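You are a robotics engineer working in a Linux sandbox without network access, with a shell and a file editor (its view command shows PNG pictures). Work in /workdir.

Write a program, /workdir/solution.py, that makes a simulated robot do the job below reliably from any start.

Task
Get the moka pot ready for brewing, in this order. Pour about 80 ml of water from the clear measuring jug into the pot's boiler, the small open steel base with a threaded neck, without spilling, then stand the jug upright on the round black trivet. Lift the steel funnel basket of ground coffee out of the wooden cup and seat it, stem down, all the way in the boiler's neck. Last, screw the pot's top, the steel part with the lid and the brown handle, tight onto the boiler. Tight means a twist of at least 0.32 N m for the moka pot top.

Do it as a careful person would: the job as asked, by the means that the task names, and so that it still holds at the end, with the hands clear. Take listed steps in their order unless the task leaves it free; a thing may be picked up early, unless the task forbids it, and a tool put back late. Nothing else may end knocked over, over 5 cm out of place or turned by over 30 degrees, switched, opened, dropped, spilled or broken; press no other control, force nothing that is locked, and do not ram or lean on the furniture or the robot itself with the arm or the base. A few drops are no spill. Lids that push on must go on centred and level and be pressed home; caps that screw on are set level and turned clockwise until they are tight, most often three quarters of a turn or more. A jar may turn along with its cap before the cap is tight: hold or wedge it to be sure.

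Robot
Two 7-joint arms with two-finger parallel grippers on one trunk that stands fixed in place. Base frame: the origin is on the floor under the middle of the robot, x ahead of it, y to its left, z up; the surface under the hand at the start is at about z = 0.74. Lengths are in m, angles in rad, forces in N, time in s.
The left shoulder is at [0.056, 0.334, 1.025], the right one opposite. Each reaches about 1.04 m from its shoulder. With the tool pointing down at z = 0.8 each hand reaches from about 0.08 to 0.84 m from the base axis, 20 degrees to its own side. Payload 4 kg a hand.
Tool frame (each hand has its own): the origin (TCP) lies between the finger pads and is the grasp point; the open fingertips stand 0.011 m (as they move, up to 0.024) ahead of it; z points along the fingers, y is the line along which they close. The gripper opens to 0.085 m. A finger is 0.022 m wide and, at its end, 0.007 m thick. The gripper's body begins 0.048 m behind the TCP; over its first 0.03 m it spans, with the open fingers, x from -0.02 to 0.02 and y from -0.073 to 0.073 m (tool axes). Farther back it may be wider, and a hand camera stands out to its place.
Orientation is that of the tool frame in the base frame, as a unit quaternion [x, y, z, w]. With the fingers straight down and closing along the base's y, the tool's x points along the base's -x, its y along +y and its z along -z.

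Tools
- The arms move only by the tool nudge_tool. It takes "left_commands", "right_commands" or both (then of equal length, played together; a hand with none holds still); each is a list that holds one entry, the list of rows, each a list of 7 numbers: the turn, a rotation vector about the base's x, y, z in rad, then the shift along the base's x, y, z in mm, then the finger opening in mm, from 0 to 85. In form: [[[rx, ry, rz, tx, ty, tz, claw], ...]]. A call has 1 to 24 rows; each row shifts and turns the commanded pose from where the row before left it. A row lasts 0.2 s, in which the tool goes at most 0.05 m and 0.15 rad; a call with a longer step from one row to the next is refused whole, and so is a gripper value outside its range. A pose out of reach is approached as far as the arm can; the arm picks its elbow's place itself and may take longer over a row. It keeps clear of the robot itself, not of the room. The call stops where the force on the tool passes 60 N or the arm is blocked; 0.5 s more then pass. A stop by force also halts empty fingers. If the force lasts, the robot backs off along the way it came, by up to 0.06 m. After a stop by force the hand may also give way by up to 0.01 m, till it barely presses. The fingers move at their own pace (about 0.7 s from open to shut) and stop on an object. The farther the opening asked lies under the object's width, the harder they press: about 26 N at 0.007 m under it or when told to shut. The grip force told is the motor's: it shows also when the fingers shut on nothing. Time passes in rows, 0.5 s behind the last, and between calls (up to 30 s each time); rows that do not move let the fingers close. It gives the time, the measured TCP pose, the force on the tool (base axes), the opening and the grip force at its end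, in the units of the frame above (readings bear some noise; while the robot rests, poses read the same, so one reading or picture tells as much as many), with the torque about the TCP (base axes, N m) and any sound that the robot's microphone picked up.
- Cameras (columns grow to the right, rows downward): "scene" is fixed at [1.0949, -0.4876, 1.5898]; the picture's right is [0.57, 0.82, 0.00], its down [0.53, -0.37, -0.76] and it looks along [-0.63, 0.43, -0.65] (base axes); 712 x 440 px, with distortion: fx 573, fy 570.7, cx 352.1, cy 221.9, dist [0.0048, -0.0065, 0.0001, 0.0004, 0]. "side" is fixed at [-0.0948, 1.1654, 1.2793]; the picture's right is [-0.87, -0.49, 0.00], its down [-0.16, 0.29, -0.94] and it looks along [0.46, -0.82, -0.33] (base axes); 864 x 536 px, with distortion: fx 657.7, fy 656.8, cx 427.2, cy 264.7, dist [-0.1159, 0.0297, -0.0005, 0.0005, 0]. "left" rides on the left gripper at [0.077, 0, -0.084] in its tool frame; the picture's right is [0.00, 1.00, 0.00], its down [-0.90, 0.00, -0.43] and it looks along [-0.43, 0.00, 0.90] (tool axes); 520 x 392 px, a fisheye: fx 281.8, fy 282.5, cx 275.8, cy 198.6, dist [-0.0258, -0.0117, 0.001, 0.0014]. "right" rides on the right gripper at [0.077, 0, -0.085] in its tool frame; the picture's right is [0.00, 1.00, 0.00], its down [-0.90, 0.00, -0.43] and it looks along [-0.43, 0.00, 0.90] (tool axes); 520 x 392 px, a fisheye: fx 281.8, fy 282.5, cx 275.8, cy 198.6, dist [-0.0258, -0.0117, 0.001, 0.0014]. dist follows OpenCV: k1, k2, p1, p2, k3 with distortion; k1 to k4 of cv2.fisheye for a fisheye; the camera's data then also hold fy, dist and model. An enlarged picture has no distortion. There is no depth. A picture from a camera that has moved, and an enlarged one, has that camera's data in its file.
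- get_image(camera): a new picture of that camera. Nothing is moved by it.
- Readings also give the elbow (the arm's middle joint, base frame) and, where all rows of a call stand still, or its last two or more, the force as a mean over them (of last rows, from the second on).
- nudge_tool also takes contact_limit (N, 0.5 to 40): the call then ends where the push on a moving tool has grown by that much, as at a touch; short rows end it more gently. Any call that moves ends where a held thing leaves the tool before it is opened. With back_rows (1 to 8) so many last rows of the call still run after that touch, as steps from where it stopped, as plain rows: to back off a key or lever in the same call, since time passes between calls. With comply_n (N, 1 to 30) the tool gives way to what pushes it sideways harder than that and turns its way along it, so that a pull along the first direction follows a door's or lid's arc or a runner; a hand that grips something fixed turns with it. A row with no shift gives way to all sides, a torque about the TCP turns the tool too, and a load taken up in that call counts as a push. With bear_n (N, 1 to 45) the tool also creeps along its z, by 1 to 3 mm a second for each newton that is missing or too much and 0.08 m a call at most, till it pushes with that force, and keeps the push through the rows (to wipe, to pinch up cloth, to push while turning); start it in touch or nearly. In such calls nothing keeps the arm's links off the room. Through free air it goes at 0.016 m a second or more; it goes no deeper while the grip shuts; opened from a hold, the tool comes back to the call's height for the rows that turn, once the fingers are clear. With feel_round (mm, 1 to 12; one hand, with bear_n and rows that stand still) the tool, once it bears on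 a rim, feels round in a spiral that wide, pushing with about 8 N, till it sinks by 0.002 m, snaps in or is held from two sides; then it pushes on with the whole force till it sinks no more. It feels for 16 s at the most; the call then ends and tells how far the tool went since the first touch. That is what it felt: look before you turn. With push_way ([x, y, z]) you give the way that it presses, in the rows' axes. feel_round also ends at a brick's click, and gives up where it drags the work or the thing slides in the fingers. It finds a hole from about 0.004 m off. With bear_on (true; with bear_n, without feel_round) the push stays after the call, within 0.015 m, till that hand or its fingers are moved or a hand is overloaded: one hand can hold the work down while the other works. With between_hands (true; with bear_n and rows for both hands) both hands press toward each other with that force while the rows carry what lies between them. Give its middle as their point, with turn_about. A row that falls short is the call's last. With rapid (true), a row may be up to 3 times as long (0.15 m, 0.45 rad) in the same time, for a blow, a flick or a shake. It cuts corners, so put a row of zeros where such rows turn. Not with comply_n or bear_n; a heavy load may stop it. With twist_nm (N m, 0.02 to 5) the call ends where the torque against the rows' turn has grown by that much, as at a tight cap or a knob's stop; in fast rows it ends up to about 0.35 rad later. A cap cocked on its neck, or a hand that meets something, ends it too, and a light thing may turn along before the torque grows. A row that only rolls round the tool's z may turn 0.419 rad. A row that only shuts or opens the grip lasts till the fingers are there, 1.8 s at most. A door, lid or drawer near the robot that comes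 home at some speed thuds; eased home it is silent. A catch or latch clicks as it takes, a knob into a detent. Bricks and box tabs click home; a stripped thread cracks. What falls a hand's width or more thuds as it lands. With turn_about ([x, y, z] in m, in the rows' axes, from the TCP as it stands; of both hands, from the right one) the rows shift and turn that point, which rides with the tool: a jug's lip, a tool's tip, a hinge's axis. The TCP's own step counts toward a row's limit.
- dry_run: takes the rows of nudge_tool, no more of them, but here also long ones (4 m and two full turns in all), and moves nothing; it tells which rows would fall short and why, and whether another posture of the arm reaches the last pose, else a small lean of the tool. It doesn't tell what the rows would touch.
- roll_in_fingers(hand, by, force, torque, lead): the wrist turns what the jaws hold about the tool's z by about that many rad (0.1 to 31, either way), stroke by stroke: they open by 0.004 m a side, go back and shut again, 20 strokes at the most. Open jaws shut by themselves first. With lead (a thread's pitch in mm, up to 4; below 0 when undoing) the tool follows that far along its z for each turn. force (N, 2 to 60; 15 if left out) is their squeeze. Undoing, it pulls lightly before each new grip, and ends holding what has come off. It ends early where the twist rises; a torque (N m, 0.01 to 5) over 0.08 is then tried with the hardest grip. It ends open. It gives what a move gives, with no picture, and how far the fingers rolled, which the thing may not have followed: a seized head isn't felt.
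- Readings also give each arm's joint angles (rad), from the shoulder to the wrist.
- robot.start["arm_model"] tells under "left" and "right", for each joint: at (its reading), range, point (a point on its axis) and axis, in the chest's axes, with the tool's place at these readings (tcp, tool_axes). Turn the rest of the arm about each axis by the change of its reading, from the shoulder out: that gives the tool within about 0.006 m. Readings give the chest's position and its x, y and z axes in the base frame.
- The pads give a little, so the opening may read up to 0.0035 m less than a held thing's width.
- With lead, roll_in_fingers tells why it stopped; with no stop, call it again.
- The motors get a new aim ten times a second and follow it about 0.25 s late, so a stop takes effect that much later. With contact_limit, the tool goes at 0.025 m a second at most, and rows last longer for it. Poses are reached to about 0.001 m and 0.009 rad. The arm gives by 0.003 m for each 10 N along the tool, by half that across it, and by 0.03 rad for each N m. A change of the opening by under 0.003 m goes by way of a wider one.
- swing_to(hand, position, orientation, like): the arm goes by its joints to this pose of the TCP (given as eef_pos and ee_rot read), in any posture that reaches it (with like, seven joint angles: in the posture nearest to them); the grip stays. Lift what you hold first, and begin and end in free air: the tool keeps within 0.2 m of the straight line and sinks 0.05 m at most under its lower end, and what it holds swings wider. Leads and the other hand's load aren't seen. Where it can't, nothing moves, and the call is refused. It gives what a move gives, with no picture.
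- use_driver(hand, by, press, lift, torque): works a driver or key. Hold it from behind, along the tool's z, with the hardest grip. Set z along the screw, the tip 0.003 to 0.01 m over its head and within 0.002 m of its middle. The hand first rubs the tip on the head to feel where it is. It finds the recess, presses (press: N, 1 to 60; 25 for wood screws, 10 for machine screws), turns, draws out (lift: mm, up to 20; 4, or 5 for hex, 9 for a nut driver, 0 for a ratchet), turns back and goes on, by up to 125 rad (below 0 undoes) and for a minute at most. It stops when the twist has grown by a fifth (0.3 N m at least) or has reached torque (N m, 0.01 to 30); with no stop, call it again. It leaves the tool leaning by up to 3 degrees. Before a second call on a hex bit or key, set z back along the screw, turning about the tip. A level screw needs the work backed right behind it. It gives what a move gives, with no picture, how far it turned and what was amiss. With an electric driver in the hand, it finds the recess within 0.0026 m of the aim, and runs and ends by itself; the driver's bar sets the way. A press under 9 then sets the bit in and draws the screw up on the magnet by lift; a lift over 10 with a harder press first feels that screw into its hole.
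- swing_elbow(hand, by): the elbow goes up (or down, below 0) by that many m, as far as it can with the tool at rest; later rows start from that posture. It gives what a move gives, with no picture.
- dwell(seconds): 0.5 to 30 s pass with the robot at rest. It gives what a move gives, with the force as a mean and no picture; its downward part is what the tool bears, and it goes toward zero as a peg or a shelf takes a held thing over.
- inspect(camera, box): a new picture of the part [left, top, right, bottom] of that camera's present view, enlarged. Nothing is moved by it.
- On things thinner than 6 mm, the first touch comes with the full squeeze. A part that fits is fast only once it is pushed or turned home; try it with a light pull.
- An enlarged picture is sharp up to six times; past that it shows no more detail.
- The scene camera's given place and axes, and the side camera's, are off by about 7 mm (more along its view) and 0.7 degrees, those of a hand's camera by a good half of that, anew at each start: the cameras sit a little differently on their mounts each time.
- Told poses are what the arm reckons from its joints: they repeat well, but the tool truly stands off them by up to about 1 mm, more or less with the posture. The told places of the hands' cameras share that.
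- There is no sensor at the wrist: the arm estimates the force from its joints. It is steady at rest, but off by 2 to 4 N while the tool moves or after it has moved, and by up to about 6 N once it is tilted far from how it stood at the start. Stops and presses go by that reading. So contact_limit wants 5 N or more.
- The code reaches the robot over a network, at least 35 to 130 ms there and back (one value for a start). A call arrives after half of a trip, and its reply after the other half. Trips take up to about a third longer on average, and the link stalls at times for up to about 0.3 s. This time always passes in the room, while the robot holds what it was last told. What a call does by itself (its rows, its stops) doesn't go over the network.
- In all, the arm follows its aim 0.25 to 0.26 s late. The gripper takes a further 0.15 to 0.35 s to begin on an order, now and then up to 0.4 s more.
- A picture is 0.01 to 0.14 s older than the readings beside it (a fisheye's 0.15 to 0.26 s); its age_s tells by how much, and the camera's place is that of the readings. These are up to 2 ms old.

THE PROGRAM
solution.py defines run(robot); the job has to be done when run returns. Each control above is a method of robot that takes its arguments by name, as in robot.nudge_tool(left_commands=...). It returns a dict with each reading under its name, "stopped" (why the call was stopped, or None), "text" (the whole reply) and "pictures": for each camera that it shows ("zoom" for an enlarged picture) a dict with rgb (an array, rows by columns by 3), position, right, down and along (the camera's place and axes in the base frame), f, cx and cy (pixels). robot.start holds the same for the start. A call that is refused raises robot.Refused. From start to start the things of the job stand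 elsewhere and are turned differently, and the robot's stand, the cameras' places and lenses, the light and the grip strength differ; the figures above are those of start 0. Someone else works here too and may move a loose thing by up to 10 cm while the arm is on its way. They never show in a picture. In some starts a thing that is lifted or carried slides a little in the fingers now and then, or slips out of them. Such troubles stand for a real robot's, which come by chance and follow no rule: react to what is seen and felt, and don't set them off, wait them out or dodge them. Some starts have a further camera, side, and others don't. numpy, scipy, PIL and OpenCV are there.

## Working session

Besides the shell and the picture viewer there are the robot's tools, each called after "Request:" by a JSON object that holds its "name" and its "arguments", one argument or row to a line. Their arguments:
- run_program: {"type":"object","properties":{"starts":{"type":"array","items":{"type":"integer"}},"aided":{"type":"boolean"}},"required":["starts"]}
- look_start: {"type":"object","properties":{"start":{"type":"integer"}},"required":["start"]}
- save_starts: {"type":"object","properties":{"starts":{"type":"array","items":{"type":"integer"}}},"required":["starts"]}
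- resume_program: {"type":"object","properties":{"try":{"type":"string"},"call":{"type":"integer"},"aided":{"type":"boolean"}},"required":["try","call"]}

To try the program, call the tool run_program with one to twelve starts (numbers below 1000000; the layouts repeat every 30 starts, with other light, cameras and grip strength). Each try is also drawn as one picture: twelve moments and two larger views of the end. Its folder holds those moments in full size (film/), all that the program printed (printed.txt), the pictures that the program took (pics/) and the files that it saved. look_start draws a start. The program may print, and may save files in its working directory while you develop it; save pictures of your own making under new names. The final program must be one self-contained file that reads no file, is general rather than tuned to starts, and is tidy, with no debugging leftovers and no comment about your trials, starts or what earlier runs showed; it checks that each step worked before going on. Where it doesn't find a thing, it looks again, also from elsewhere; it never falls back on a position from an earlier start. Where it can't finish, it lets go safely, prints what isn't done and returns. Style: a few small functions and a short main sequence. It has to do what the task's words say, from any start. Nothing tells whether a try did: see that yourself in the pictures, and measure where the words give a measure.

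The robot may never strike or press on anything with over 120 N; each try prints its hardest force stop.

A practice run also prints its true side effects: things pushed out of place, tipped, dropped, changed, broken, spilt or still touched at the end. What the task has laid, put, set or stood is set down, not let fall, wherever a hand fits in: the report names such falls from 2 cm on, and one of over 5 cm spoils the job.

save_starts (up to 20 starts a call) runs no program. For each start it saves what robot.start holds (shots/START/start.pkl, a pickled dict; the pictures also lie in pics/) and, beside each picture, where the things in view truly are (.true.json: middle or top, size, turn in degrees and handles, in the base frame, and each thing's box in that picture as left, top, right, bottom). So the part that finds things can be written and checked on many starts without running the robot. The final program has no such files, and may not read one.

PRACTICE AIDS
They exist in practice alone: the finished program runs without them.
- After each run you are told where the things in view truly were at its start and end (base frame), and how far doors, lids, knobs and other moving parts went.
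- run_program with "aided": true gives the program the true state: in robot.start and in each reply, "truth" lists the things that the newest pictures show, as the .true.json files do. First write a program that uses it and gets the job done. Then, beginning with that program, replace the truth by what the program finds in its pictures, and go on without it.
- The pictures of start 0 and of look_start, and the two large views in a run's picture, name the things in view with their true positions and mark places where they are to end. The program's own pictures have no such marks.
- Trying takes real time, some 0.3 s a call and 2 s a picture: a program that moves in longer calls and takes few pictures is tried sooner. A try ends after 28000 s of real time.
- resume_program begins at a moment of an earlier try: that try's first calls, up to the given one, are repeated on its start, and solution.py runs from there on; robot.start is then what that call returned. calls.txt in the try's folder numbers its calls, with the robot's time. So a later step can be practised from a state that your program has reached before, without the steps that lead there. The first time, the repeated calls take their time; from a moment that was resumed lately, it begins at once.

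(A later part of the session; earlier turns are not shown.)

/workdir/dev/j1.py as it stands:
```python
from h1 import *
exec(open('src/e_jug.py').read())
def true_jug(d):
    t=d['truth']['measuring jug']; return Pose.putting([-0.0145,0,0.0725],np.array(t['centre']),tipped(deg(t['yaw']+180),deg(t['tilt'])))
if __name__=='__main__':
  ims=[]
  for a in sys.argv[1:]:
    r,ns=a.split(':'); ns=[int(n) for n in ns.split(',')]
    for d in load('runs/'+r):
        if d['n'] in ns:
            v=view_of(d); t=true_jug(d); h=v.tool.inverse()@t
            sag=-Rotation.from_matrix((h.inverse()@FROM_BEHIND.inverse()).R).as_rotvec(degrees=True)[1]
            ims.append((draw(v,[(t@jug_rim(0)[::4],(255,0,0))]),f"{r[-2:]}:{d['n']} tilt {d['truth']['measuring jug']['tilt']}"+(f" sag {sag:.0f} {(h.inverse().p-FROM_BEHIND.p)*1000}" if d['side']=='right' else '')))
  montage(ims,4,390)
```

```bash
cd /workdir; cat src/f_pot.py; cat src/x_dev.py
```

```text
# ---------------------------------------------------------------- the funnel

TIP_EDGE = np.array([-0.011, 0, 0.0204])        # the lower edge of slanting fingertips, tool frame
FLANGE_OVER_TIPS, SEATED = 0.0105, 0.002 * UP   # as far as the cup lets the tips go; the flange over the neck's edge


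def funnel_grasp(bench, funnel):
    """A slanting pinch on the flange's edge, with the fingertips just above the cup and the wrist well bent."""
    arm, pillars = bench.right, bench.pillars("funnel")

    def cost(grasp):
        straight = max(0, deg(30) - wrap(bearing(grasp.R[:, 2]) - arm.plane(grasp)))
        askew = grasp.R[:, 1] @ funnel.R[:, 2]
        return arm.burden([grasp, grasp + UP * 0.07], pillars) + (askew / 0.1) ** 2 + 6 * straight
    return min((Pose.putting(TIP_EDGE, funnel.p - FLANGE_OVER_TIPS * UP + 0.001 * heading(way), pointing(way, deg(lean)))
                for way in np.radians(np.arange(0, 150, 4)) for lean in (50, 60)), key=cost)


def see_funnel(arm, expected):
    view = arm.look(expected.p, 0.045)
    rough, _ = fit([view], match_funnel, expected, [0.008, 0.008, 0.008, 0, 0, 0])
    seen, score = fit([view], match_funnel, rough, [0.002, 0.002, 0.002, 0.25, 0.25, 0], 0.001, 0.02)
    if score < 0.45:
        raise Setback("cannot make out the funnel")
    return seen


def see_held_funnel(arm):
    arm.check_grip()
    arm.held = arm.pose.inverse() @ see_funnel(arm, arm.load())


def levelled(arm, place, azimuth):
    """The tool pose, fingers toward the azimuth, that has the held funnel upright at the place."""
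    return arm.placing(Pose(place, tipped(azimuth - bearing(arm.held.R[0] + arm.held.R[2]))))


def take_funnel(bench):
    arm = bench.right
    arm.opening, arm.wrist_flipped = 64.0, True

    def lookout(funnel):
        grasp = funnel_grasp(bench, funnel)
        return grasp + (0.07 * UP - 0.04 * grasp.R[:, 2])
    funnel = bench.close_in(arm, "funnel", lookout)
    bench.scan(arm, arm.look(), "jar", funnel.p, [0.14, 0.14])
    grasp = funnel_grasp(bench, funnel)
    arm.fly(grasp + UP * 0.025, floor=0.9, step=0.02)
    bench.make_sure(arm, "funnel")
    arm.go(grasp, step=0.004, contact_limit=12)
    arm.shut_on("funnel", funnel)
    arm.go(grasp + funnel.R[:, 2] * 0.02, levelled(arm, funnel.p + UP * 0.07, bearing(grasp.R[:, 2])),
           step=0.012, turn=0.05)
    see_held_funnel(arm)


def plan_funnel(bench, neck):
    """Which way the fingers are to point at the boiler, and from where the camera sees it past the funnel."""
    arm, pillars = bench.right, bench.pillars("boiler", "funnel")

    def lookout(azimuth):
        return levelled(arm, neck.p + 0.075 * UP - 0.12 * heading(azimuth), azimuth)

    def cost(azimuth):
        hand = [lookout(azimuth), levelled(arm, neck.p, azimuth)]
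        return arm.burden(hand, pillars) + crowding([hand[0] @ arm.held], BALLS["funnel"], pillars) + 0.1 * azimuth
    azimuth = min(np.radians(np.arange(30, 180, 10)), key=cost)
    return azimuth, lookout(azimuth)


def insert_funnel(bench):
    """Lower the funnel into the boiler till the fingertips are at the neck, and let it settle."""
    arm = bench.right
    if not arm.holding:
        take_funnel(bench)
    neck = bench.close_in(arm, "boiler", lambda neck: plan_funnel(bench, neck)[1])
    azimuth = plan_funnel(bench, neck)[0]

    def over(lift):
        return levelled(arm, neck.p + UP * lift, azimuth)
    see_held_funnel(arm)
    arm.go(over(0.075), step=0.02)
    arm.go(over(0.042), step=0.005, contact_limit=10)
    see_held_funnel(arm)
    arm.move(over(0.038), over((arm.load().p - arm.pose @ TIP_EDGE)[2] + 0.002), step=0.003, contact_limit=10)
    if arm.load().p[2] > neck.p[2] + 0.02:
        arm.move(over(0.075), step=0.01)
        raise Setback("the funnel does not go into the boiler's neck")
    del bench.places["funnel"]
    arm.let_go(66, arm.pose + UP * 0.06)


def seat_funnel(bench):
    """See that the funnel is all the way in, and press its flange home with the fingertips if it is not."""
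    arm, home = bench.right, bench.places["boiler"] + SEATED
    arm.go(Pose.putting(TIP_EDGE, home.p + UP * 0.06, arm.pose.R), step=0.02)
    funnel = see_funnel(arm, home)
    place = at_height(funnel.p, home.p[2])
    if funnel.p[2] > place[2] + 0.003 or funnel.tilt() > deg(5):
        arm.grip(50)
        arm.move(Pose.putting(TIP_EDGE, place - UP * 0.005, arm.pose.R), step=0.004, contact_limit=10)
        if (arm.pose @ TIP_EDGE)[2] > place[2] + 0.003:
            raise Setback("the funnel does not go all the way in")
        arm.let_go(66, arm.pose + UP * 0.06)
    bench.note("boiler", Pose(place), KINDS["funnel"]._replace(settle=None))


# ---------------------------------------------------------------- the top

PINCH = Pose([0, 0, -0.016], pointing(0))       # the tool in the frame of the lid, and the lid in the tool's
FOOT = -LID_HEIGHT * UP
LID_SEEN = Pose([0, 0, 0.0008], tipped(0, deg(-1.2)))       # a held lid's dome hides a little of its far edge
SCREWED_HEIGHT = 0.0795                         # the lid over the funnel's flange
STROKE, LEAST_TURN = 2.6, 3.6                   # the last joint's way to either side; the thread binds after more
PRESS, LAST_PRESS, TIGHT = 45.0, 54.0, 0.36     # N, N, N m
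CLOCKWISE = np.array([0, 0, -0.1, 0, 0, 0])


def over_lid(arm, place, roll=0.0):
    """The tool upright at the pinch on a lid at the place, with the last joint at the roll."""
    return Pose(place, tipped(arm.plane(Pose(place) @ PINCH) + roll)) @ PINCH


def pinch_top(bench, arm):
    """Pinch the top across its lid, clear of the handle and the spout, with room to turn it clockwise."""
    arm.opening = 85.0

    def grasp(top):
        grasps = [top @ Pose(R=tipped(azimuth + deg(skew))) @ PINCH for azimuth in (0, math.pi) for skew in (0, -20, 20)]
        return min(grasps, key=lambda pose: abs(arm.roll_at(pose) - 1.8) + 1.5 * abs(pose.R[:, 0] @ top.R[:, 1]))

    def lookout(top):
        R, across = grasp(top).R, heading(arm.plane(grasp(top)) - math.pi / 2)
        return min((Pose(top.p + UP * 0.12, spin(deg(lean) * across) @ R) for lean in (0, 15)), key=arm.strain)
    top = bench.close_in(arm, "top", lookout)
    arm.fly(grasp(top) + top.R[:, 2] * 0.05, floor=0.9, step=0.02)
    bench.make_sure(arm, "top")
    arm.go(grasp(top), step=0.004, contact_limit=12)
    arm.shut_on("top", top)


def see_held_top(arm):
    """Note how the top lies in the fingers."""
    arm.check_grip()
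    top, lid = arm.load(), arm.pose @ (PINCH + 0.007 * UP)
    view = arm.look(lid.p, 0.06)
    rough, _ = fit([view], match_held_top, lid, [0.006, 0.002, 0.012, 0, 0.45, 0], 0.002, 0.04)
    seen, score = fit([view], match_lid, rough, [0.003, 0.001, 0.004, 0, 0.1, 0], 0.001, 0.04)
    if score < 0.43:
        raise Setback("cannot make out the top in the hand")
    seen = seen @ LID_SEEN @ Pose(R=tipped(bearing(lid.R.T @ top.R[:, 0])))
    if norm(seen @ FOOT - top @ FOOT) > 0.003:
        arm.held = arm.pose.inverse() @ seen
    if arm.held.p[2] > -0.005 or arm.held.tilt() < deg(168):
        raise Setback("the top has slid far in the fingers")


def take_top(bench, arm):
    pinch_top(bench, arm)
    arm.go(arm.placing(arm.load().upright(at_height(arm.load().p, TABLE + LID_HEIGHT + 0.022))), step=0.006, turn=0.06)
    see_held_top(arm)


def park_top(bench, arm, *other):
    """Stand the top on a free spot of the table near where it is, one that the other hand reaches too."""
    here = arm.load().upright(at_height(arm.load().p, TABLE + LID_HEIGHT))

    def cost(top):
        return (sum(hand.burden([over_lid(hand, top.p)], bench.pillars("top")) for hand in (arm, *other))
                + crowding([top], [[0, 0, -0.045, 0.08]], bench.pillars("top"))
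                + 2 * norm(top.p - here.p) + 100 * max(0, NEAR_EDGE - top.p[0]))
    top = min((here + shift for shift in nearby(0.05, 0.1, 0.15, 0.2)), key=cost)
    bench.bring(arm, arm.placing(top + UP * 0.022))
    arm.move(arm.placing(top + UP * -0.015), step=0.003, contact_limit=10)
    arm.move(arm.pose + UP * 0.002)
    bench.note("top", top)
    arm.let_go(85, arm.pose @ Pose(-0.08 * UP))


def top_lookout(bench, arm, neck):
    """From where, with the top low beside the boiler, the camera sees the funnel in it."""
    pillars, lid = bench.pillars("top"), at_height(neck.p, TABLE + LID_HEIGHT + 0.022)

    def cost(pose):
        return (arm.burden([pose], pillars) + crowding([pose @ arm.held], BALLS["top"], pillars)
                + 2 * norm(pose.p - arm.pose.p) + 0.1 * abs(arm.roll_at(pose) - arm.roll)
                + 30 * max(0, NEAR_EDGE - pose.p[0]))
    besides = [over_lid(arm, lid, roll) @ Pose([-0.055, aside, 0])
               for roll in np.linspace(-0.4, STROKE, 11) for aside in (-0.095, 0.095)]
    return min((arm.placing((pose @ arm.held).upright(at_height(pose.p, lid[2]))) for pose in besides), key=cost)


def set_top_on(bench, arm):
    """Lower the top over the boiler's neck and press it onto the thread; says whether it went on."""
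    neck = bench.close_in(arm, "boiler", lambda neck: top_lookout(bench, arm, neck))

    def over(lift):
        return arm.placing(arm.load().upright(neck.p + UP * (LID_HEIGHT + lift)))
    see_held_top(arm)
    arm.go(Pose(at_height(arm.pose.p, over(0.015).p[2]), over(0.015).R), over(0.015), step=0.018)
    see_held_top(arm)
    touched = arm.move(over(0.012), over(-0.016), step=0.003, contact_limit=10)
    for search in ({}, {"feel_round": 4}) if touched else ():
        arm.send([np.zeros(6)] * 3, bear_n=10, **search)
        see_held_top(arm)
        if abs(arm.load().p[2] - neck.p[2] - SCREWED_HEIGHT - 0.003) < 0.005:
            return True
    arm.move(over(0.02), step=0.01)
    return False


def leave_top_on(bench, arm):
    height = bench.places["boiler"].p[2] + SCREWED_HEIGHT
    bench.note("top", arm.load().upright(at_height(arm.load().p, height)))
    arm.let_go(85, arm.pose + UP * 0.06)


def put_top_on(bench):
    """Set the top on the boiler with the hand that can turn it there, the other one passing it if need be."""
    arm, other = bench.right, bench.left
    if arm.strain(over_lid(arm, bench.places["boiler"].p + UP * LID_HEIGHT)) > 0.88:
        arm, other = other, arm
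    if not (arm.holding or other.holding) and arm.strain(over_lid(arm, bench.places["top"].p)) > 0.88:
        take_top(bench, other)
    if other.holding:
        park_top(bench, other, arm)
    other.rest()
    if not arm.holding:
        take_top(bench, arm)
    if not set_top_on(bench, arm):
        park_top(bench, arm)
        raise Setback("the top does not go onto the boiler's neck")
    bench.screwer, bench.turned = arm, 0.0
    if arm.pose.tilt() < deg(178.5):
        leave_top_on(bench, arm)


def stroke(bench, arm):
    """Turn the top clockwise as far as the wrist goes, pressing so that the table holds the boiler; True if it binds."""
    twists = []
    while arm.roll > 0.2 - STROKE:
        start = arm.pose
        arm.send([CLOCKWISE] * 4, bear_n=PRESS if bench.turned > 1.2 else 15)
        bench.turned += wrap(bearing(start.R[:, 0]) - bearing(arm.pose.R[:, 0]))
        twists.append(arm.torque[2])
        arm.check_grip()
        if len(twists) > 3 and np.mean(twists[-3:]) > TIGHT:
            return True
    return False


def screw_top(bench):
    if not bench.screwer:
        put_top_on(bench)
    arm = bench.screwer
    for _ in range(4):
        if not arm.holding:
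            pinch_top(bench, arm)
        bound = stroke(bench, arm)
        if bound and bench.turned < LEAST_TURN:
            arm.send([-CLOCKWISE] * int(10 * bench.turned), bear_n=10)
            arm.go(arm.pose + UP * 0.04, step=0.005)
            bench.screwer = None
            raise Setback("the top has gone on askew")
        if bound:
            arm.send([[0, 0, 0, 0, 0, -np.clip((LAST_PRESS - arm.force[2]) * 0.3, 0, 3.5)], *[CLOCKWISE] * 3])
        leave_top_on(bench, arm)
        if bound:
            return
    raise Setback("the top does not come tight")


# ---------------------------------------------------------------- the job

def put_down(bench, arm):
    """Leave what the hand holds where it is safe."""
    if arm.holding == "jug":
        park_jug(bench, arm)
    elif arm.holding == "funnel":
        home = arm.placing(bench.places["funnel"])
        bench.bring(arm, home + UP * 0.07)
        arm.move(home, step=0.003, contact_limit=10)
        arm.let_go(66, arm.pose + UP * 0.07)
    elif arm.holding == "top":
        (leave_top_on if bench.screwer else park_top)(bench, arm)


def recover(bench, arm):
    """After a setback: put down what the hand no longer holds well, and lift an empty hand off its work."""
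    if arm.holding and not arm.has_grip():
        bench.lost.add(arm.holding)
        arm.holding = None
    if arm.holding:
        try:
            {"jug": see_held_jug, "funnel": see_held_funnel, "top": see_held_top}[arm.holding](arm)
        except Setback:
            put_down(bench, arm)
    if not arm.holding:
        arm.let_go(85, Pose(at_height(arm.pose.p, max(arm.pose.p[2], 0.95)), arm.pose.R))


def attempt(bench, step, tries=8):
    """Do a step, looking for what is missing and beginning anew after a setback; says whether it is done."""
    for count in range(tries):
        try:
            for arm in (bench.left, bench.right) if count else ():
                recover(bench, arm)
            if bench.lost:
                bench.survey()
            step(bench)
            return True
        except (Setback, bench.robot.Refused) as setback:
            print("Setback:", setback)
        if bench.vain_searches > 2:
            break
    return False


def leave(bench, arm):
    """Let go safely and take the hand out of the way."""
    for _ in range(3):
        try:
            recover(bench, arm)
            put_down(bench, arm)
            return arm.rest()
        except (Setback, bench.robot.Refused) as setback:
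            print("Setback:", setback)


STEPS = [
    ("checking the left camera", lambda bench: bench.true_up_camera(bench.left)),
    ("checking the right camera", lambda bench: bench.true_up_camera(bench.right)),
    ("pouring the water", pour_water),
    ("standing the jug on the trivet", stand_jug),
    ("putting the funnel into the boiler", insert_funnel),
    ("seating the funnel", seat_funnel),
    ("screwing the top on", screw_top),
]


def run(robot):
    bench, steps = Bench(robot), list(STEPS)
    while steps and attempt(bench, steps[0][1]):
        steps.pop(0)
    for arm in (bench.left, bench.right):
        leave(bench, arm)
    print("Not done: " + ", ".join(name for name, _ in steps) if steps else "The moka pot is ready.")


# ---------------------------------------------------------------- dev helpers
import pickle, sys, builtins, traceback, time
np.set_printoptions(precision=4, suppress=True, linewidth=200)
LAST, DATA, LOG = {}, [], open('log.txt', 'w')
T0 = time.time()
def say(*a): builtins.print(f"[{LAST.get('n')}]", *a, file=LOG, flush=True)
def print(*a):
    say('PRINT', *a, *([LAST.get('score')] if a[0] == 'Setback:' else []))
    if str(a[0]).startswith(('Setback', 'Not done', 'The ')): builtins.print(*a)
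def mm(v): return np.round(np.asarray(v) * 1000, 1)
def true_jug():
    t = LAST['measuring jug']; c = np.array(t['centre']); az = deg(t['yaw'] + 180)
    return Pose.putting([-0.015, 0, 0.0722], c, tipped(az, deg(t['tilt'])))
def true_place(name):
    try:
        if name == 'jug': return true_jug().p
        if name == 'boiler': return at_height(LAST['moka boiler neck']['top'], 0.8015)
        if name == 'trivet': return at_height(LAST['trivet']['centre'], 0.754)
        if name == 'top': t = LAST['moka pot top']; return np.array(t['centre']) + 0.019 * heading(deg(t['yaw'])) + UP * 0.045
        if name == 'funnel': return np.array(LAST['coffee funnel basket']['centre']) + [0.005, 0.003, 0.028]
        if name == 'jar': return at_height(LAST['jar lid']['centre'], 0.871)
    except KeyError: return np.full(3, np.nan)
TRUE_NAMES = {'jug': ('measuring jug',), 'funnel': ('coffee funnel basket',), 'top': ('moka pot top',)}
_call = Arm.call
def _logged(self, tool, **a):
    t0 = time.time()
    o = _call(self, tool, **a); LAST['n'] = LAST.get('n', 0) + 1
    LAST['clock'] = o.get('clock', LAST.get('clock'))
    spent = LAST.setdefault('spent', {}); spent[tool] = np.add(spent.get(tool, 0), [1, time.time() - t0])
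    b = LAST['bench']
    if self.side + '_joint angles' in o: LAST['joints' + self.side] = np.array(o[self.side + '_joint angles'])
    for arm in (b.left, b.right):
        for n in TRUE_NAMES.get(arm.holding, ()): LAST.setdefault('touched', set()).add(n)
    for t in o.get('truth', []):
        if 'centre' in t or t['name'] == 'moka boiler neck':
            old = LAST.get(t['name'])
            if old and t['name'] not in ('moka pot lid', 'lid') and 'centre' in t and norm(np.subtract(old['centre'], t['centre'])) > 0.006 and t['name'] not in LAST.get('touched', ()): say('MOVED', t['name'], old['centre'], old.get('yaw'), t['centre'], t.get('yaw'), t.get('tilt'))
            LAST[t['name']] = t; LAST.get('touched', set()).discard(t['name'])
    if o.get('stopped'): say('  ! STOPPED', self.side, tool, o['stopped'].split(';')[0].replace('the force on the tool changed by as much as was asked', 'touch'))
    if 'bear_n' in a and b.screwer: say('twist', round(b.turned, 1), mm(self.pose.p - b.places['boiler'].p), self.force.round(0), round(self.roll, 1), self.width, round(self.torque[2], 2))
    elif self.holding in ('top', 'funnel') and ('bear_n' in a or 'contact_limit' in a or o.get('stopped')): say('  at', mm(self.load().p - b.places['boiler'].p), self.force.round(0), self.torque.round(2), self.width)
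    extra = [l for l in o['text'].split('\n') if not l.startswith(('left', 'right', 'chest', 'clock', 'stops so', 'stopped'))]
    if extra and extra != ['every row is in reach'] and tool not in ('inspect', 'get_image', 'swing_elbow'): say('  >', str(extra)[:200])
    if tool in ('inspect', 'get_image'):
        st = [f.name for f in traceback.extract_stack()[:-2] if f.name not in ('_w', '_logged', '<listcomp>')][-3:]
        pic = dict(list(o['pictures'].values())[0]); pic['rgb'] = cv2.imencode('.png', pic['rgb'])[1]
        DATA.append(dict(n=LAST['n'], tag=st, side=self.side, tool=(self.pose.p, self.pose.R), mount=(self.mount.p, self.mount.R), held=(self.held.p.copy(), self.held.R), picture=pic, truth={k: v for k, v in LAST.items() if isinstance(v, dict) and 'name' in v}))
    return o
Arm.call = _logged
def spy(owner, name, after, before=None):
    f = owner[name] if isinstance(owner, dict) else getattr(owner, name)
    def _w(*a, **k):
        if before: before(*a)
        r = f(*a, **k)
        try: after(r, *a)
        except Exception as e: say('spy failed', name, repr(e))
        return r
    owner.__setitem__(name, _w) if isinstance(owner, dict) else setattr(owner, name, _w)
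G = globals()
spy(G, 'fit', lambda r, *a: (LAST.__setitem__('score', (LAST.get('score', [])[-2:] + [round(float(r[1]), 2)])), LAST.__setitem__('fit', r[0])))
spy(Bench, '__init__', lambda r, b, *a: LAST.__setitem__('bench', b))
spy(Bench, 'confirm', lambda r, b, arm, name, place: say('confirm', arm.side[0], name, r, LAST.pop('score', None), 'err', mm((b.places[name].p if r else place) - true_place(name)), round(math.degrees(bearing(b.places[name].R[:, 0]))) if r else '', np.round((b.places[name].p if r else place)[:2], 3)))
spy(Bench, 'make_sure', lambda r, b, arm, name, *a: say('sure', name, LAST.pop('score')[-1], mm(LAST['fit'].p - b.places[name].p)))
spy(G, 'true_mount', lambda r, *a: say('mount', mm(r[0].p), Rotation.from_matrix(r[0].R).as_rotvec(degrees=True).round(2), mm(r[1])))
def _keep(arm, *a): LAST['held'] = (arm.held.p.copy(), arm.held.R.copy())
def _same(arm): return 'same' if np.allclose(arm.held.p, LAST['held'][0]) else 'NEW'
def _jug(r, arm, *a):
    j = LAST['fit']; r = (arm.pose.inverse() @ j).inverse(); d = r @ FROM_BEHIND.inverse()
    say('jug in hand', _same(arm), len(a), LAST.pop('score', [0])[-1 - len(a):], 'sag', round(-Rotation.from_matrix(d.R).as_rotvec(degrees=True)[1], 1), mm(r.p - FROM_BEHIND.p), 'tilt', round(math.degrees(math.acos(j.R[2, 2])), 1), *(('true', LAST['measuring jug']['tilt'], 'lip err', mm(j @ LIP - true_jug() @ LIP), 'used', mm(arm.load() @ LIP - true_jug() @ LIP)) if 'measuring jug' in LAST else ()))
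spy(G, 'see_held_jug', _jug, _keep)
spy(G, 'millilitres', lambda r, *a: say('  ml', round(r, 1), LAST.pop('score', [0])[-1], 't', LAST['clock']))
def _funnel(r, arm):
    f = arm.load(); r = arm.held; t = LAST.get('coffee funnel basket')
    say('funnel in hand', LAST.pop('score', [0])[-1], mm(r.p), r.R[:, 2].round(3), 'tilt', round(math.degrees(math.acos(f.R[2, 2])), 1), *(('true', t['tilt'], 'err', mm(f @ [0, 0, -0.029] - t['centre'])) if t else ()))
spy(G, 'see_held_funnel', _funnel)
def _top(r, arm):
    t = LAST.get('moka pot top')
    say('top in hand', _same(arm), LAST.pop('score', [0])[-1], mm(arm.pose.inverse() @ (LAST['fit'] @ LID_SEEN).p), 'in-hand tilt', round(180 - math.degrees((arm.pose.inverse() @ LAST['fit'] @ LID_SEEN).tilt()), 1), 'w', arm.width, *(('true tilt', t['tilt'], 'err', mm(arm.load().p - true_place('top'))) if t else ()))
spy(G, 'see_held_top', _top, _keep)
spy(G, 'see_funnel', lambda r, arm, e: arm.holding or say('seated?', LAST.pop('score')[-1], mm(r.p - e.p), round(math.degrees(r.tilt()), 1), LAST.get('coffee funnel basket', {}).get('centre'), LAST.get('coffee funnel basket', {}).get('tilt')))
spy(Arm, 'fly', lambda r, arm, goal, *a: say('carry' if arm.holding else 'fly', arm.side[0], np.round(a, 3), goal.p.round(3), 'strain', round(arm.strain(goal), 2), arm.posture(goal).round(1), (LAST['joints' + arm.side] * np.resize([arm.sign, 1], 7)).round(1), 't', LAST['clock']))
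spy(Arm, 'swing', lambda r, arm, *a: r or say('SWING REFUSED'))
spy(G, 'attempt', lambda r, *a: say('==== step', r, 'clock', LAST.get('clock'), 'wall', round(time.time() - T0)))
_run = run
def run(robot):
    try: _run(robot)
    except Exception:
        say(traceback.format_exc()); builtins.print('CRASH', traceback.format_exc()[-300:])
    finally:
        say('spent', LAST.get('spent'), 'cpu', time.process_time())
        pickle.dump(DATA, open('data.pkl', 'wb'))
```

```bash
cd /workdir; cat dev/j8.py; cat dev/j7.py; cat dev/brief.sh; cat dev/with.sh; ls runs | tail -30; python dev/j8.py runs/036_start* | cut -c1-260
```

```text
from j1 import *
for r in sys.argv[1:]:
  print(r)
  for d in load('runs/'+r):
    if 'tag' in d and 'see_held_jug' in d['tag'] and d['side']=='right':
        v=view_of(d); t=true_jug(d); h=(v.tool.inverse()@t).inverse()
        sag=-Rotation.from_matrix((h@FROM_BEHIND.inverse()).R).as_rotvec(degrees=True)[1]
        new=(round(sag/2),*np.round((h.p-FROM_BEHIND.p)*200))
        if new!=globals().get('old'): print('  ',d['n'],'tilt',d['truth']['measuring jug']['tilt'],'sag %.0f'%sag,(h.p-FROM_BEHIND.p)*1000,'toe z %.0f'%(((t@TOE)[2]-TABLE)*1000), np.round(t.p*100))
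        old=new
from j5 import *
np.set_printoptions(precision=1)
RIM=JUG_HEIGHT*UP
def go(m,drag,verbose=False):
  A=[];t0=time.time()
  for i,d in enumerate(S):
    if d['side']!='right': continue
    v=view_of(d); t=true_jug(d); base=v.tool@FROM_BEHIND.inverse(); pinch=FROM_BEHIND.p
    p,s=fit([v],m,base,[0.002,0.002,0.002,0,0.3,0],0.002,0.1,pinch,drag); s0=s
    if s<0.45:
        p2,s2=fit([v],m,base,[0.015,0,0.045,0,0.35,0],0.002,0.1,pinch,drag/2)
        p2,s2=fit([v],m,p2,[0.002,0.002,0.002,0,0.03,0],0.001,0.1,pinch,drag)
        if s2>s+0.15: p,s=p2,s2
    g,q=sagof(v.tool,p); ts,tp=sagof(v.tool,t)
    A.append([norm(tp)>12,s0*100,s*100,*(t.inverse()@(p@LIP)-LIP)*1000,g-ts,*(q-tp)])
    if verbose and (abs(g-ts)>2 or norm((q-tp)[[0,2]])>6 or s0<0.45): print(d['run'],d['n'],round(ts),np.array(A[-1]))
  A=np.array(A); print('drag',drag,'t',(time.time()-t0)/len(A))
  for row in np.percentile(A[A[:,0]==0][:,1:],[0,5,50,95,100],axis=0): print('   ',' '.join('%6.1f'%x for x in row))
if __name__=='__main__':
  m=mb(kw=3,th=-0.5,sc=0.4)
  for drag in (10,20,40): go(m,drag,drag==20)
#!/bin/sh
# brief.sh RUN : the telling lines of the logs
for d in runs/$1*; do echo "== $d"; grep -v "ml 0.0\|hand same\|\] fly\|] twist\|STOPPED.*as much as was asked\|spent\|${2:-@@@}" $d/log.txt | sed 's/stopped in row.*far along[^[]*//' | cut -c1-140; grep "twist" $d/log.txt | awk '{printf "%s:%s ", $3, $NF} END {print ""}'; done
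#!/bin/sh
# with.sh <<EOF extra code : the dev build with extra code behind it
cd /workdir; ./build.sh; cat >> solution.py; python -m py_compile solution.py
033_start100
033_start125
033_start130
033_start155
033_start160
033_start185
033_start190
033_start215
033_start220
033_start245
033_start70
033_start95
034_start6
034_start70
034_start95
035_start32
035_start40
035_start47
036_start301
036_start302
036_start303
036_start304
036_start305
036_start306
036_start307
036_start308
036_start309
036_start310
036_start311
036_start32
runs/036_start301Traceback (most recent call last):
  File "/workdir/dev/j8.py", line 4, in <module>
    for d in load('runs/'+r):
             ~~~~^^^^^^^^^^^
  File "/workdir/dev/show.py", line 4, in load
    D = pickle.load(open(run + '/data.pkl', 'rb'))
                    ~~~~^^^^^^^^^^^^^^^^^^^^^^^^^
FileNotFoundError: [Errno 2] No such file or directory: 'runs/runs/036_start301/data.pkl'
```

```bash
cd /workdir; cat dev/h1.py; cat dev/j1.py | head -40; cat dev/plans2.py; cat dev/sub.py; cat dev/f1.py
```

```text
import sys,time; sys.path.insert(0,'dev')
exec(''.join(open(f'src/{f}.py').read() for f in 'a_geometry b_vision c_arm d_find'.split()))
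from show import load, montage
np.set_printoptions(precision=1,suppress=True,linewidth=200)
def view_of(d): return View(d['picture'],Pose(*d['tool']),Pose(*d['mount']))
def draw(v,sets):
    im=np.ascontiguousarray(v.picture['rgb']).copy()
    for pts,c in sets:
        for u,w in zip(*v.pixels(pts)): cv2.circle(im,(int(u),int(w)),2,c,-1)
    return im
if __name__=='__main__':
    ims=[]
    for r in ['034_start70']:
        for d in load('runs/'+r):
            if 'top' in d:
                v=view_of(d); t=Pose(*d['top'])
                ims.append((draw(v,[(t@ring(LID_RADIUS),(255,0,0)),(t@ring(0.0092,0.0225,12),(0,255,0))]),str(d['n'])))
    print(ims[0][0].shape); montage([ims[k] for k in (0,3,4,5,6,9)],3,480)
from h1 import *
exec(open('src/e_jug.py').read())
def true_jug(d):
    t=d['truth']['measuring jug']; return Pose.putting([-0.0145,0,0.0725],np.array(t['centre']),tipped(deg(t['yaw']+180),deg(t['tilt'])))
if __name__=='__main__':
  ims=[]
  for a in sys.argv[1:]:
    r,ns=a.split(':'); ns=[int(n) for n in ns.split(',')]
    for d in load('runs/'+r):
        if d['n'] in ns:
            v=view_of(d); t=true_jug(d); h=v.tool.inverse()@t
            sag=-Rotation.from_matrix((h.inverse()@FROM_BEHIND.inverse()).R).as_rotvec(degrees=True)[1]
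            ims.append((draw(v,[(t@jug_rim(0)[::4],(255,0,0))]),f"{r[-2:]}:{d['n']} tilt {d['truth']['measuring jug']['tilt']}"+(f" sag {sag:.0f} {(h.inverse().p-FROM_BEHIND.p)*1000}" if d['side']=='right' else '')))
  montage(ims,4,390)
from plans import *
def gap(poses,balls,pillars):
    balls,pillars=np.array(balls),np.array(pillars)
    o=np.array([p@balls[:,:3] for p in poses])[:,:,None]-pillars[:,:3]
    b=np.maximum(norm(o[...,:2],axis=-1)-pillars[:,3],0)
    return (np.hypot(b,np.maximum(o[...,2],0))-balls[:,3:]).min()*1000
def place(arm,pose): arm.pose=pose; arm.roll=arm.roll_at(pose)
def bring(b,arm,goal):
    out=[]
    def fly(goal,floor,bow,**k):
        way=[arm.pose,*arm.route(goal,floor,bow),goal]; P=b.pillars(arm.holding)
        L=norm(np.diff([p.p for p in way],axis=0),axis=1).sum()
        out.append(f'lift {floor-min(arm.pose.p[2],goal.p[2]):.2f} bow {bow:5.2f} L {L:.2f} gap {gap([p@arm.held for p in way],BALLS[arm.holding],P):3.0f}/{gap(way,BALLS["hand"],P):3.0f} s {max(map(arm.strain,way)):.2f}')
    arm.fly=fly; b.bring(arm,goal); place(arm,goal); return out[0]
def after_turn(b):
    jug=b.places['jug']
    if pick_burden(b,jug)>0.7:
        hand=plan_turn(b,jug); jug=b.places['jug']=hand[-1]@(jug.inverse()@hand[0]).inverse()
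    return jug
if __name__=='__main__':
  what=sys.argv[1]
  for s in range(30):
    b=bench_for(s); t=time.time(); R=b.right; b.places['boiler'].p[2]=TABLE+BOILER_HEIGHT; neck=b.places['boiler'].p; line=f'{s:2d} '
    jug=after_turn(b); R.holding,R.held='jug',FROM_BEHIND.inverse(); place(R,hovering(jug)@FROM_BEHIND)
    az=plan_pour(b)[0]; l1=bring(b,R,R.placing(waiting(neck,az)))
    if 'trivet' not in b.places: print(s,'no trivet'); continue
    st=plan_stand(b); l2=bring(b,R,R.placing(hovering(st))); b.places['jug']=st; R.holding=None
    if what=='jug': line+=f'az {math.degrees(bearing(jug.R[:,0])):3.0f} pour {math.degrees(az):3.0f} {l1} | stand {math.degrees(bearing(st.R[:,0])):3.0f} {l2}'
    else:
        R.wrist_flipped=True; f=Pose(b.places['funnel'].p,tipped(deg(27),deg(12))); g=funnel_grasp(b,f); R.holding,R.held='funnel',g.inverse()@f
        place(R,levelled(R,f.p+UP*0.07,bearing(g.R[:,2]))); faz,lo=plan_funnel(b,b.places['boiler'])
        line+=f'az {math.degrees(bearing(g.R[:,2])):3.0f}/{180-math.degrees(g.tilt()):2.0f}->{math.degrees(faz):3.0f} '+bring(b,R,lo); R.holding=None; del b.places['funnel']
        arm,other=R,b.left
        if arm.strain(over_lid(arm,neck+UP*LID_HEIGHT))>0.88: arm,other=other,arm
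        def take(a):
            top=b.places['top']; gs=[top@Pose(R=tipped(z+deg(k)))@PINCH for z in (0,math.pi) for k in (0,-20,20)]
            g=min(gs,key=lambda p:abs(a.roll_at(p)-1.8)+1.5*abs(p.R[:,0]@top.R[:,1])); a.holding,a.held='top',g.inverse()@top; place(a,g+UP*0.022)
        line+=f' | {arm.side[0]} '
        if arm.strain(over_lid(arm,b.places['top'].p))>0.88:
            take(other); other.move=other.let_go=lambda *a,**k:None; res=[]
            real=b.bring; other.fly=lambda goal,*a,**k:(res.append(a),place(other,goal)); park_top(b,other,arm); line+=f'pass {b.places["top"].p[:2].round(2)} {np.round(res[0],2)} '
        take(arm); lo=top_lookout(b,arm,b.places['boiler']); r0=arm.roll; line+=bring(b,arm,lo)+f' roll {r0:.1f}>{arm.roll:.1f}'
    print(line,f'{time.time()-t:.0f}s')
def sub(path, *pairs):
    s=open(path).read()
    for a,b in pairs:
        assert a in s, (path, a)
        s=s.replace(a,b)
    open(path,'w').write(s)
def between(path, a, b):
    s=open(path).read(); i=s.index(a); return s[i:s.index(b,i)]
from h1 import *
import glob,re
exec(open('src/e_jug.py').read()); exec(open('src/f_pot.py').read())
np.set_printoptions(precision=1)
ims=[]
for r in sorted(glob.glob('runs/036*'))+['runs/035_start47']:
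    D=load(r); neck=None
    for d in D:
        if d.get('tag',[''])[-2:]==['refind','confirm'] or ('confirm' in d.get('tag',[]) and d['side']=='right'): last=d
        if 'see_held_funnel' in d.get('tag',[]):
            v=view_of(d); tn=at_height(d['truth']['moka boiler neck']['top'],0.8015)
            f=v.tool@Pose(*d['held'])
            if norm((f.p-tn)[:2])>0.01: continue
            lv=view_of(last); old,s0=fit([lv],match_boiler,Pose(tn),[0.02,0.02,0,0,0,0])
            fs,s1=fit([v],match_funnel,f,[0.003,0.003,0.003,0.1,0.1,0],0.001,0.02)
            az=bearing(v.tool.R[:,2]); B=Pose(old.p,tipped(az))
            def arc(see,grain):
                sel=ring(1.0,0,64)[:,0]<-0.35
                return sure(see(ring(NECK_RADIUS+grain,0,64)[sel])[0]-see(ring(NECK_RADIUS-grain,0,64)[sel])[0],0.9)
            n,s2=fit([v],arc,B,[0.003,0.003,0,0,0,0],0.001)
            print(r[-8:],d['n'],'h %.0f'%((f.p-tn)[2]*1000),'old-true',(old.p-tn)@B.R*1000,'near-old',(n.p-old.p)@B.R*1000,'%.2f'%s2,'funnel-near',(fs@[0,0,-0.021]-n.p)@B.R*1000,'tilt',fs.R[:,2]@B.R*57.3)
            ims.append((draw(v,[(n@ring(NECK_RADIUS,0,48),(255,0,0)),(fs@ring(0.0248,-0.021,48),(0,255,0))]),r[-3:]+':'+str(d['n'])))
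montage(ims[:6],3,520)
```

```bash
cd /workdir; python dev/j8.py 036_start301 036_start302 036_start303 036_start304 036_start305 036_start306 036_start307 036_start308 036_start309 036_start310 036_start311 036_start32 | cut -c1-200
```

```text
036_start301
   73 tilt 43 sag 13 [-0.8  0.3  1.5] toe z 10 [ 40. -38.  79.]
   79 tilt 33 sag 16 [0.1 0.5 0.7] toe z 25 [ 37. -44.  79.]
   83 tilt 54 sag 20 [-0.7  1.  -0.3] toe z 27 [ 37. -38.  81.]
   88 tilt 39 sag 27 [0.5 0.4 0.1] toe z 13 [ 37. -37.  79.]
036_start302
   91 tilt 38 sag 8 [ 0.7  0.4 -2.3] toe z 17 [ 46. -16.  79.]
   163 tilt 31 sag 9 [ 0.5 -0.7 -2.5] toe z 26 [ 49. -10.  79.]
036_start303
   79 tilt 43 sag 13 [1.5 0.2 1.4] toe z 14 [ 37. -30.  79.]
   85 tilt 32 sag 15 [ 2.2 -0.9  1. ] toe z 20 [40. -8. 79.]
   89 tilt 54 sag 18 [ 1.3 -0.3  1. ] toe z 21 [40. -3. 80.]
   151 tilt 32 sag 19 [ 1.9 -0.9  0.5] toe z 23 [40. -8. 79.]
   157 tilt 55 sag 42 [-4.9  0.  -1. ] toe z 20 [30. 31. 80.]
   191 tilt 47 sag 17 [  7.2  -0.6 -18.2] toe z 29 [30. 47. 81.]
   212 tilt 38 sag 8 [-1.1 -0.6  0.6] toe z 17 [25. 50. 79.]
   250 tilt 35 sag 13 [-1.3 -0.1  0.3] toe z 18 [40. -8. 79.]
   256 tilt 52 sag 35 [1.6 0.4 0.5] toe z 35 [ 40. -13.  82.]
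036_start304
   73 tilt 38 sag 8 [-1.   1.4 -0.9] toe z 16 [ 37. -19.  79.]
   155 tilt 39 sag 16 [-3.3  1.4  0.2] toe z 28 [32. 39. 80.]
036_start305
   75 tilt 37 sag 7 [-0.1  0.1 -1.1] toe z 19 [ 33. -56.  79.]
   81 tilt 37 sag 14 [-0.8  0.  -0.5] toe z 16 [ 38. -23.  79.]
   128 tilt 63 sag 13 [-6.   0.7  2.7] toe z 20 [ 39. -16.  81.]
   143 tilt 64 sag 13 [-4.9  0.1  3.2] toe z 31 [ 39. -16.  82.]
   159 tilt 30 sag 14 [-5.9 -1.7  3. ] toe z 36 [36. 48. 80.]
036_start306
   73 tilt 39 sag 9 [ 2.5  1.2 -0.8] toe z 17 [ 39. -46.  79.]
   79 tilt 31 sag 10 [ 2.4  0.1 -0.9] toe z 23 [ 42. -31.  79.]
   86 tilt 52 sag 9 [ 2.7  0.4 -0.3] toe z 22 [ 41. -25.  80.]
   90 tilt 54 sag 9 [ 2.2  0.3 -0.9] toe z 22 [ 41. -25.  80.]
   106 tilt 59 sag 9 [ 1.9  0.4 -0. ] toe z 21 [ 41. -25.  81.]
   110 tilt 61 sag 10 [ 1.8  0.3 -1.5] toe z 22 [ 41. -25.  81.]
   128 tilt 63 sag 9 [2.7 1.4 0.1] toe z 27 [ 41. -26.  81.]
   138 tilt 64 sag 9 [ 1.9  0.  -1.2] toe z 29 [ 41. -25.  82.]
   153 tilt 44 sag 24 [-2.9  0.7  4.1] toe z 21 [44. 15. 80.]
   195 tilt 32 sag 2 [ 1.5 -0.5 -0.1] toe z 23 [31. 28. 79.]
   199 tilt 35 sag 5 [1.5 0.1 0.3] toe z 19 [ 42. -32.  79.]
   205 tilt 38 sag 12 [0.  0.8 1.4] toe z 33 [42. 16. 80.]
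036_start307
   73 tilt 37 sag 7 [-1.2  1.2  0.1] toe z 18 [ 37. -31.  79.]
   87 tilt 53 sag 7 [-0.4  0.7  0.1] toe z 27 [ 34. -19.  81.]
   91 tilt 55 sag 7 [-0.7  0.1  0. ] toe z 26 [ 34. -20.  81.]
   103 tilt 59 sag 7 [-0.1  0.2  0.4] toe z 26 [ 34. -20.  81.]
   107 tilt 61 sag 7 [-0.7  0.  -0.5] toe z 27 [ 34. -20.  81.]
   111 tilt 62 sag 7 [-0.9  0.6  0.4] toe z 26 [ 34. -20.  81.]
   125 tilt 64 sag 8 [-0.7 -0.5 -1. ] toe z 30 [ 34. -20.  82.]
   137 tilt 64 sag 7 [-1.1  0.8 -0. ] toe z 31 [ 34. -20.  82.]
   152 tilt 32 sag 7 [-0.6 -0.1 -1.1] toe z 43 [51. 45. 81.]
036_start308
   74 tilt 43 sag 13 [-1.3 -0.3  0.5] toe z 12 [ 39. -24.  79.]
   84 tilt 54 sag 17 [-0.6  0.5 -0. ] toe z 20 [ 34. -20.  80.]
   100 tilt 57 sag 17 [-0.9  0.3 -0.6] toe z 23 [ 34. -20.  81.]
   108 tilt 59 sag 17 [-0.7 -0.2  1.3] toe z 22 [ 34. -20.  81.]
   112 tilt 61 sag 17 [-0.7  0.3  0.4] toe z 23 [ 34. -20.  81.]
   116 tilt 62 sag 16 [-0.6  0.   1.6] toe z 26 [ 34. -20.  81.]
   134 tilt 64 sag 17 [-0.9 -0.  -0.3] toe z 30 [ 34. -20.  82.]
   154 tilt 34 sag 20 [-0.7  0.  -0.6] toe z 35 [35. 30. 80.]
   172 tilt 40 sag 10 [-1.6 -0.2  1.6] toe z 14 [35. 46. 79.]
036_start309
   84 tilt 38 sag 8 [ 1.8 -0.1 -2.2] toe z 18 [ 38. -20.  79.]
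   105 tilt 55 sag 8 [ 1.9  0.3 -2.6] toe z 21 [ 38. -17.  80.]
   109 tilt 56 sag 8 [ 1.7 -0.9 -1.3] toe z 19 [ 38. -17.  80.]
   117 tilt 59 sag 8 [ 2.  -0.5 -2.7] toe z 20 [ 38. -18.  81.]
   131 tilt 63 sag 8 [ 1.4  0.4 -2. ] toe z 26 [ 39. -18.  81.]
   156 tilt 30 sag 8 [ 1.4  0.6 -2.6] toe z 23 [ 39. -23.  79.]
   162 tilt 30 sag 8 [ 2.1 -0.2 -2.4] toe z 38 [40. 22. 80.]
036_start310
   74 tilt 30 sag 1 [ 0.6  0.3 -1.5] toe z 27 [ 35. -40.  79.]
   87 tilt 54 sag 2 [-1.5  0.3 -0. ] toe z 21 [ 32. -25.  80.]
   143 tilt 35 sag 6 [-3.4  0.3  1. ] toe z 20 [ 33. -31.  79.]
   149 tilt 38 sag 13 [-5.1 -0.5  3. ] toe z 31 [48. 38. 80.]
036_start311
   76 tilt 30 sag 0 [-0.5  0.6 -0.4] toe z 26 [ 38. -13.  79.]
036_start32
   77 tilt 44 sag 14 [-0.7 -0.7 -0.8] toe z 12 [ 47. -17.  79.]
   106 tilt 59 sag 15 [-1.4 -0.4 -1.3] toe z 24 [52. -4. 81.]
   110 tilt 60 sag 15 [-1.3 -0.2 -1. ] toe z 24 [52. -4. 81.]
   136 tilt 64 sag 15 [-2.2  0.6 -1.3] toe z 29 [52. -4. 82.]
   154 tilt 34 sag 18 [-2.3  0.  -0.8] toe z 40 [38. 10. 81.]
   175 tilt 31 sag 1 [-0.2  0.5 -0.2] toe z 24 [38. 29. 79.]
```

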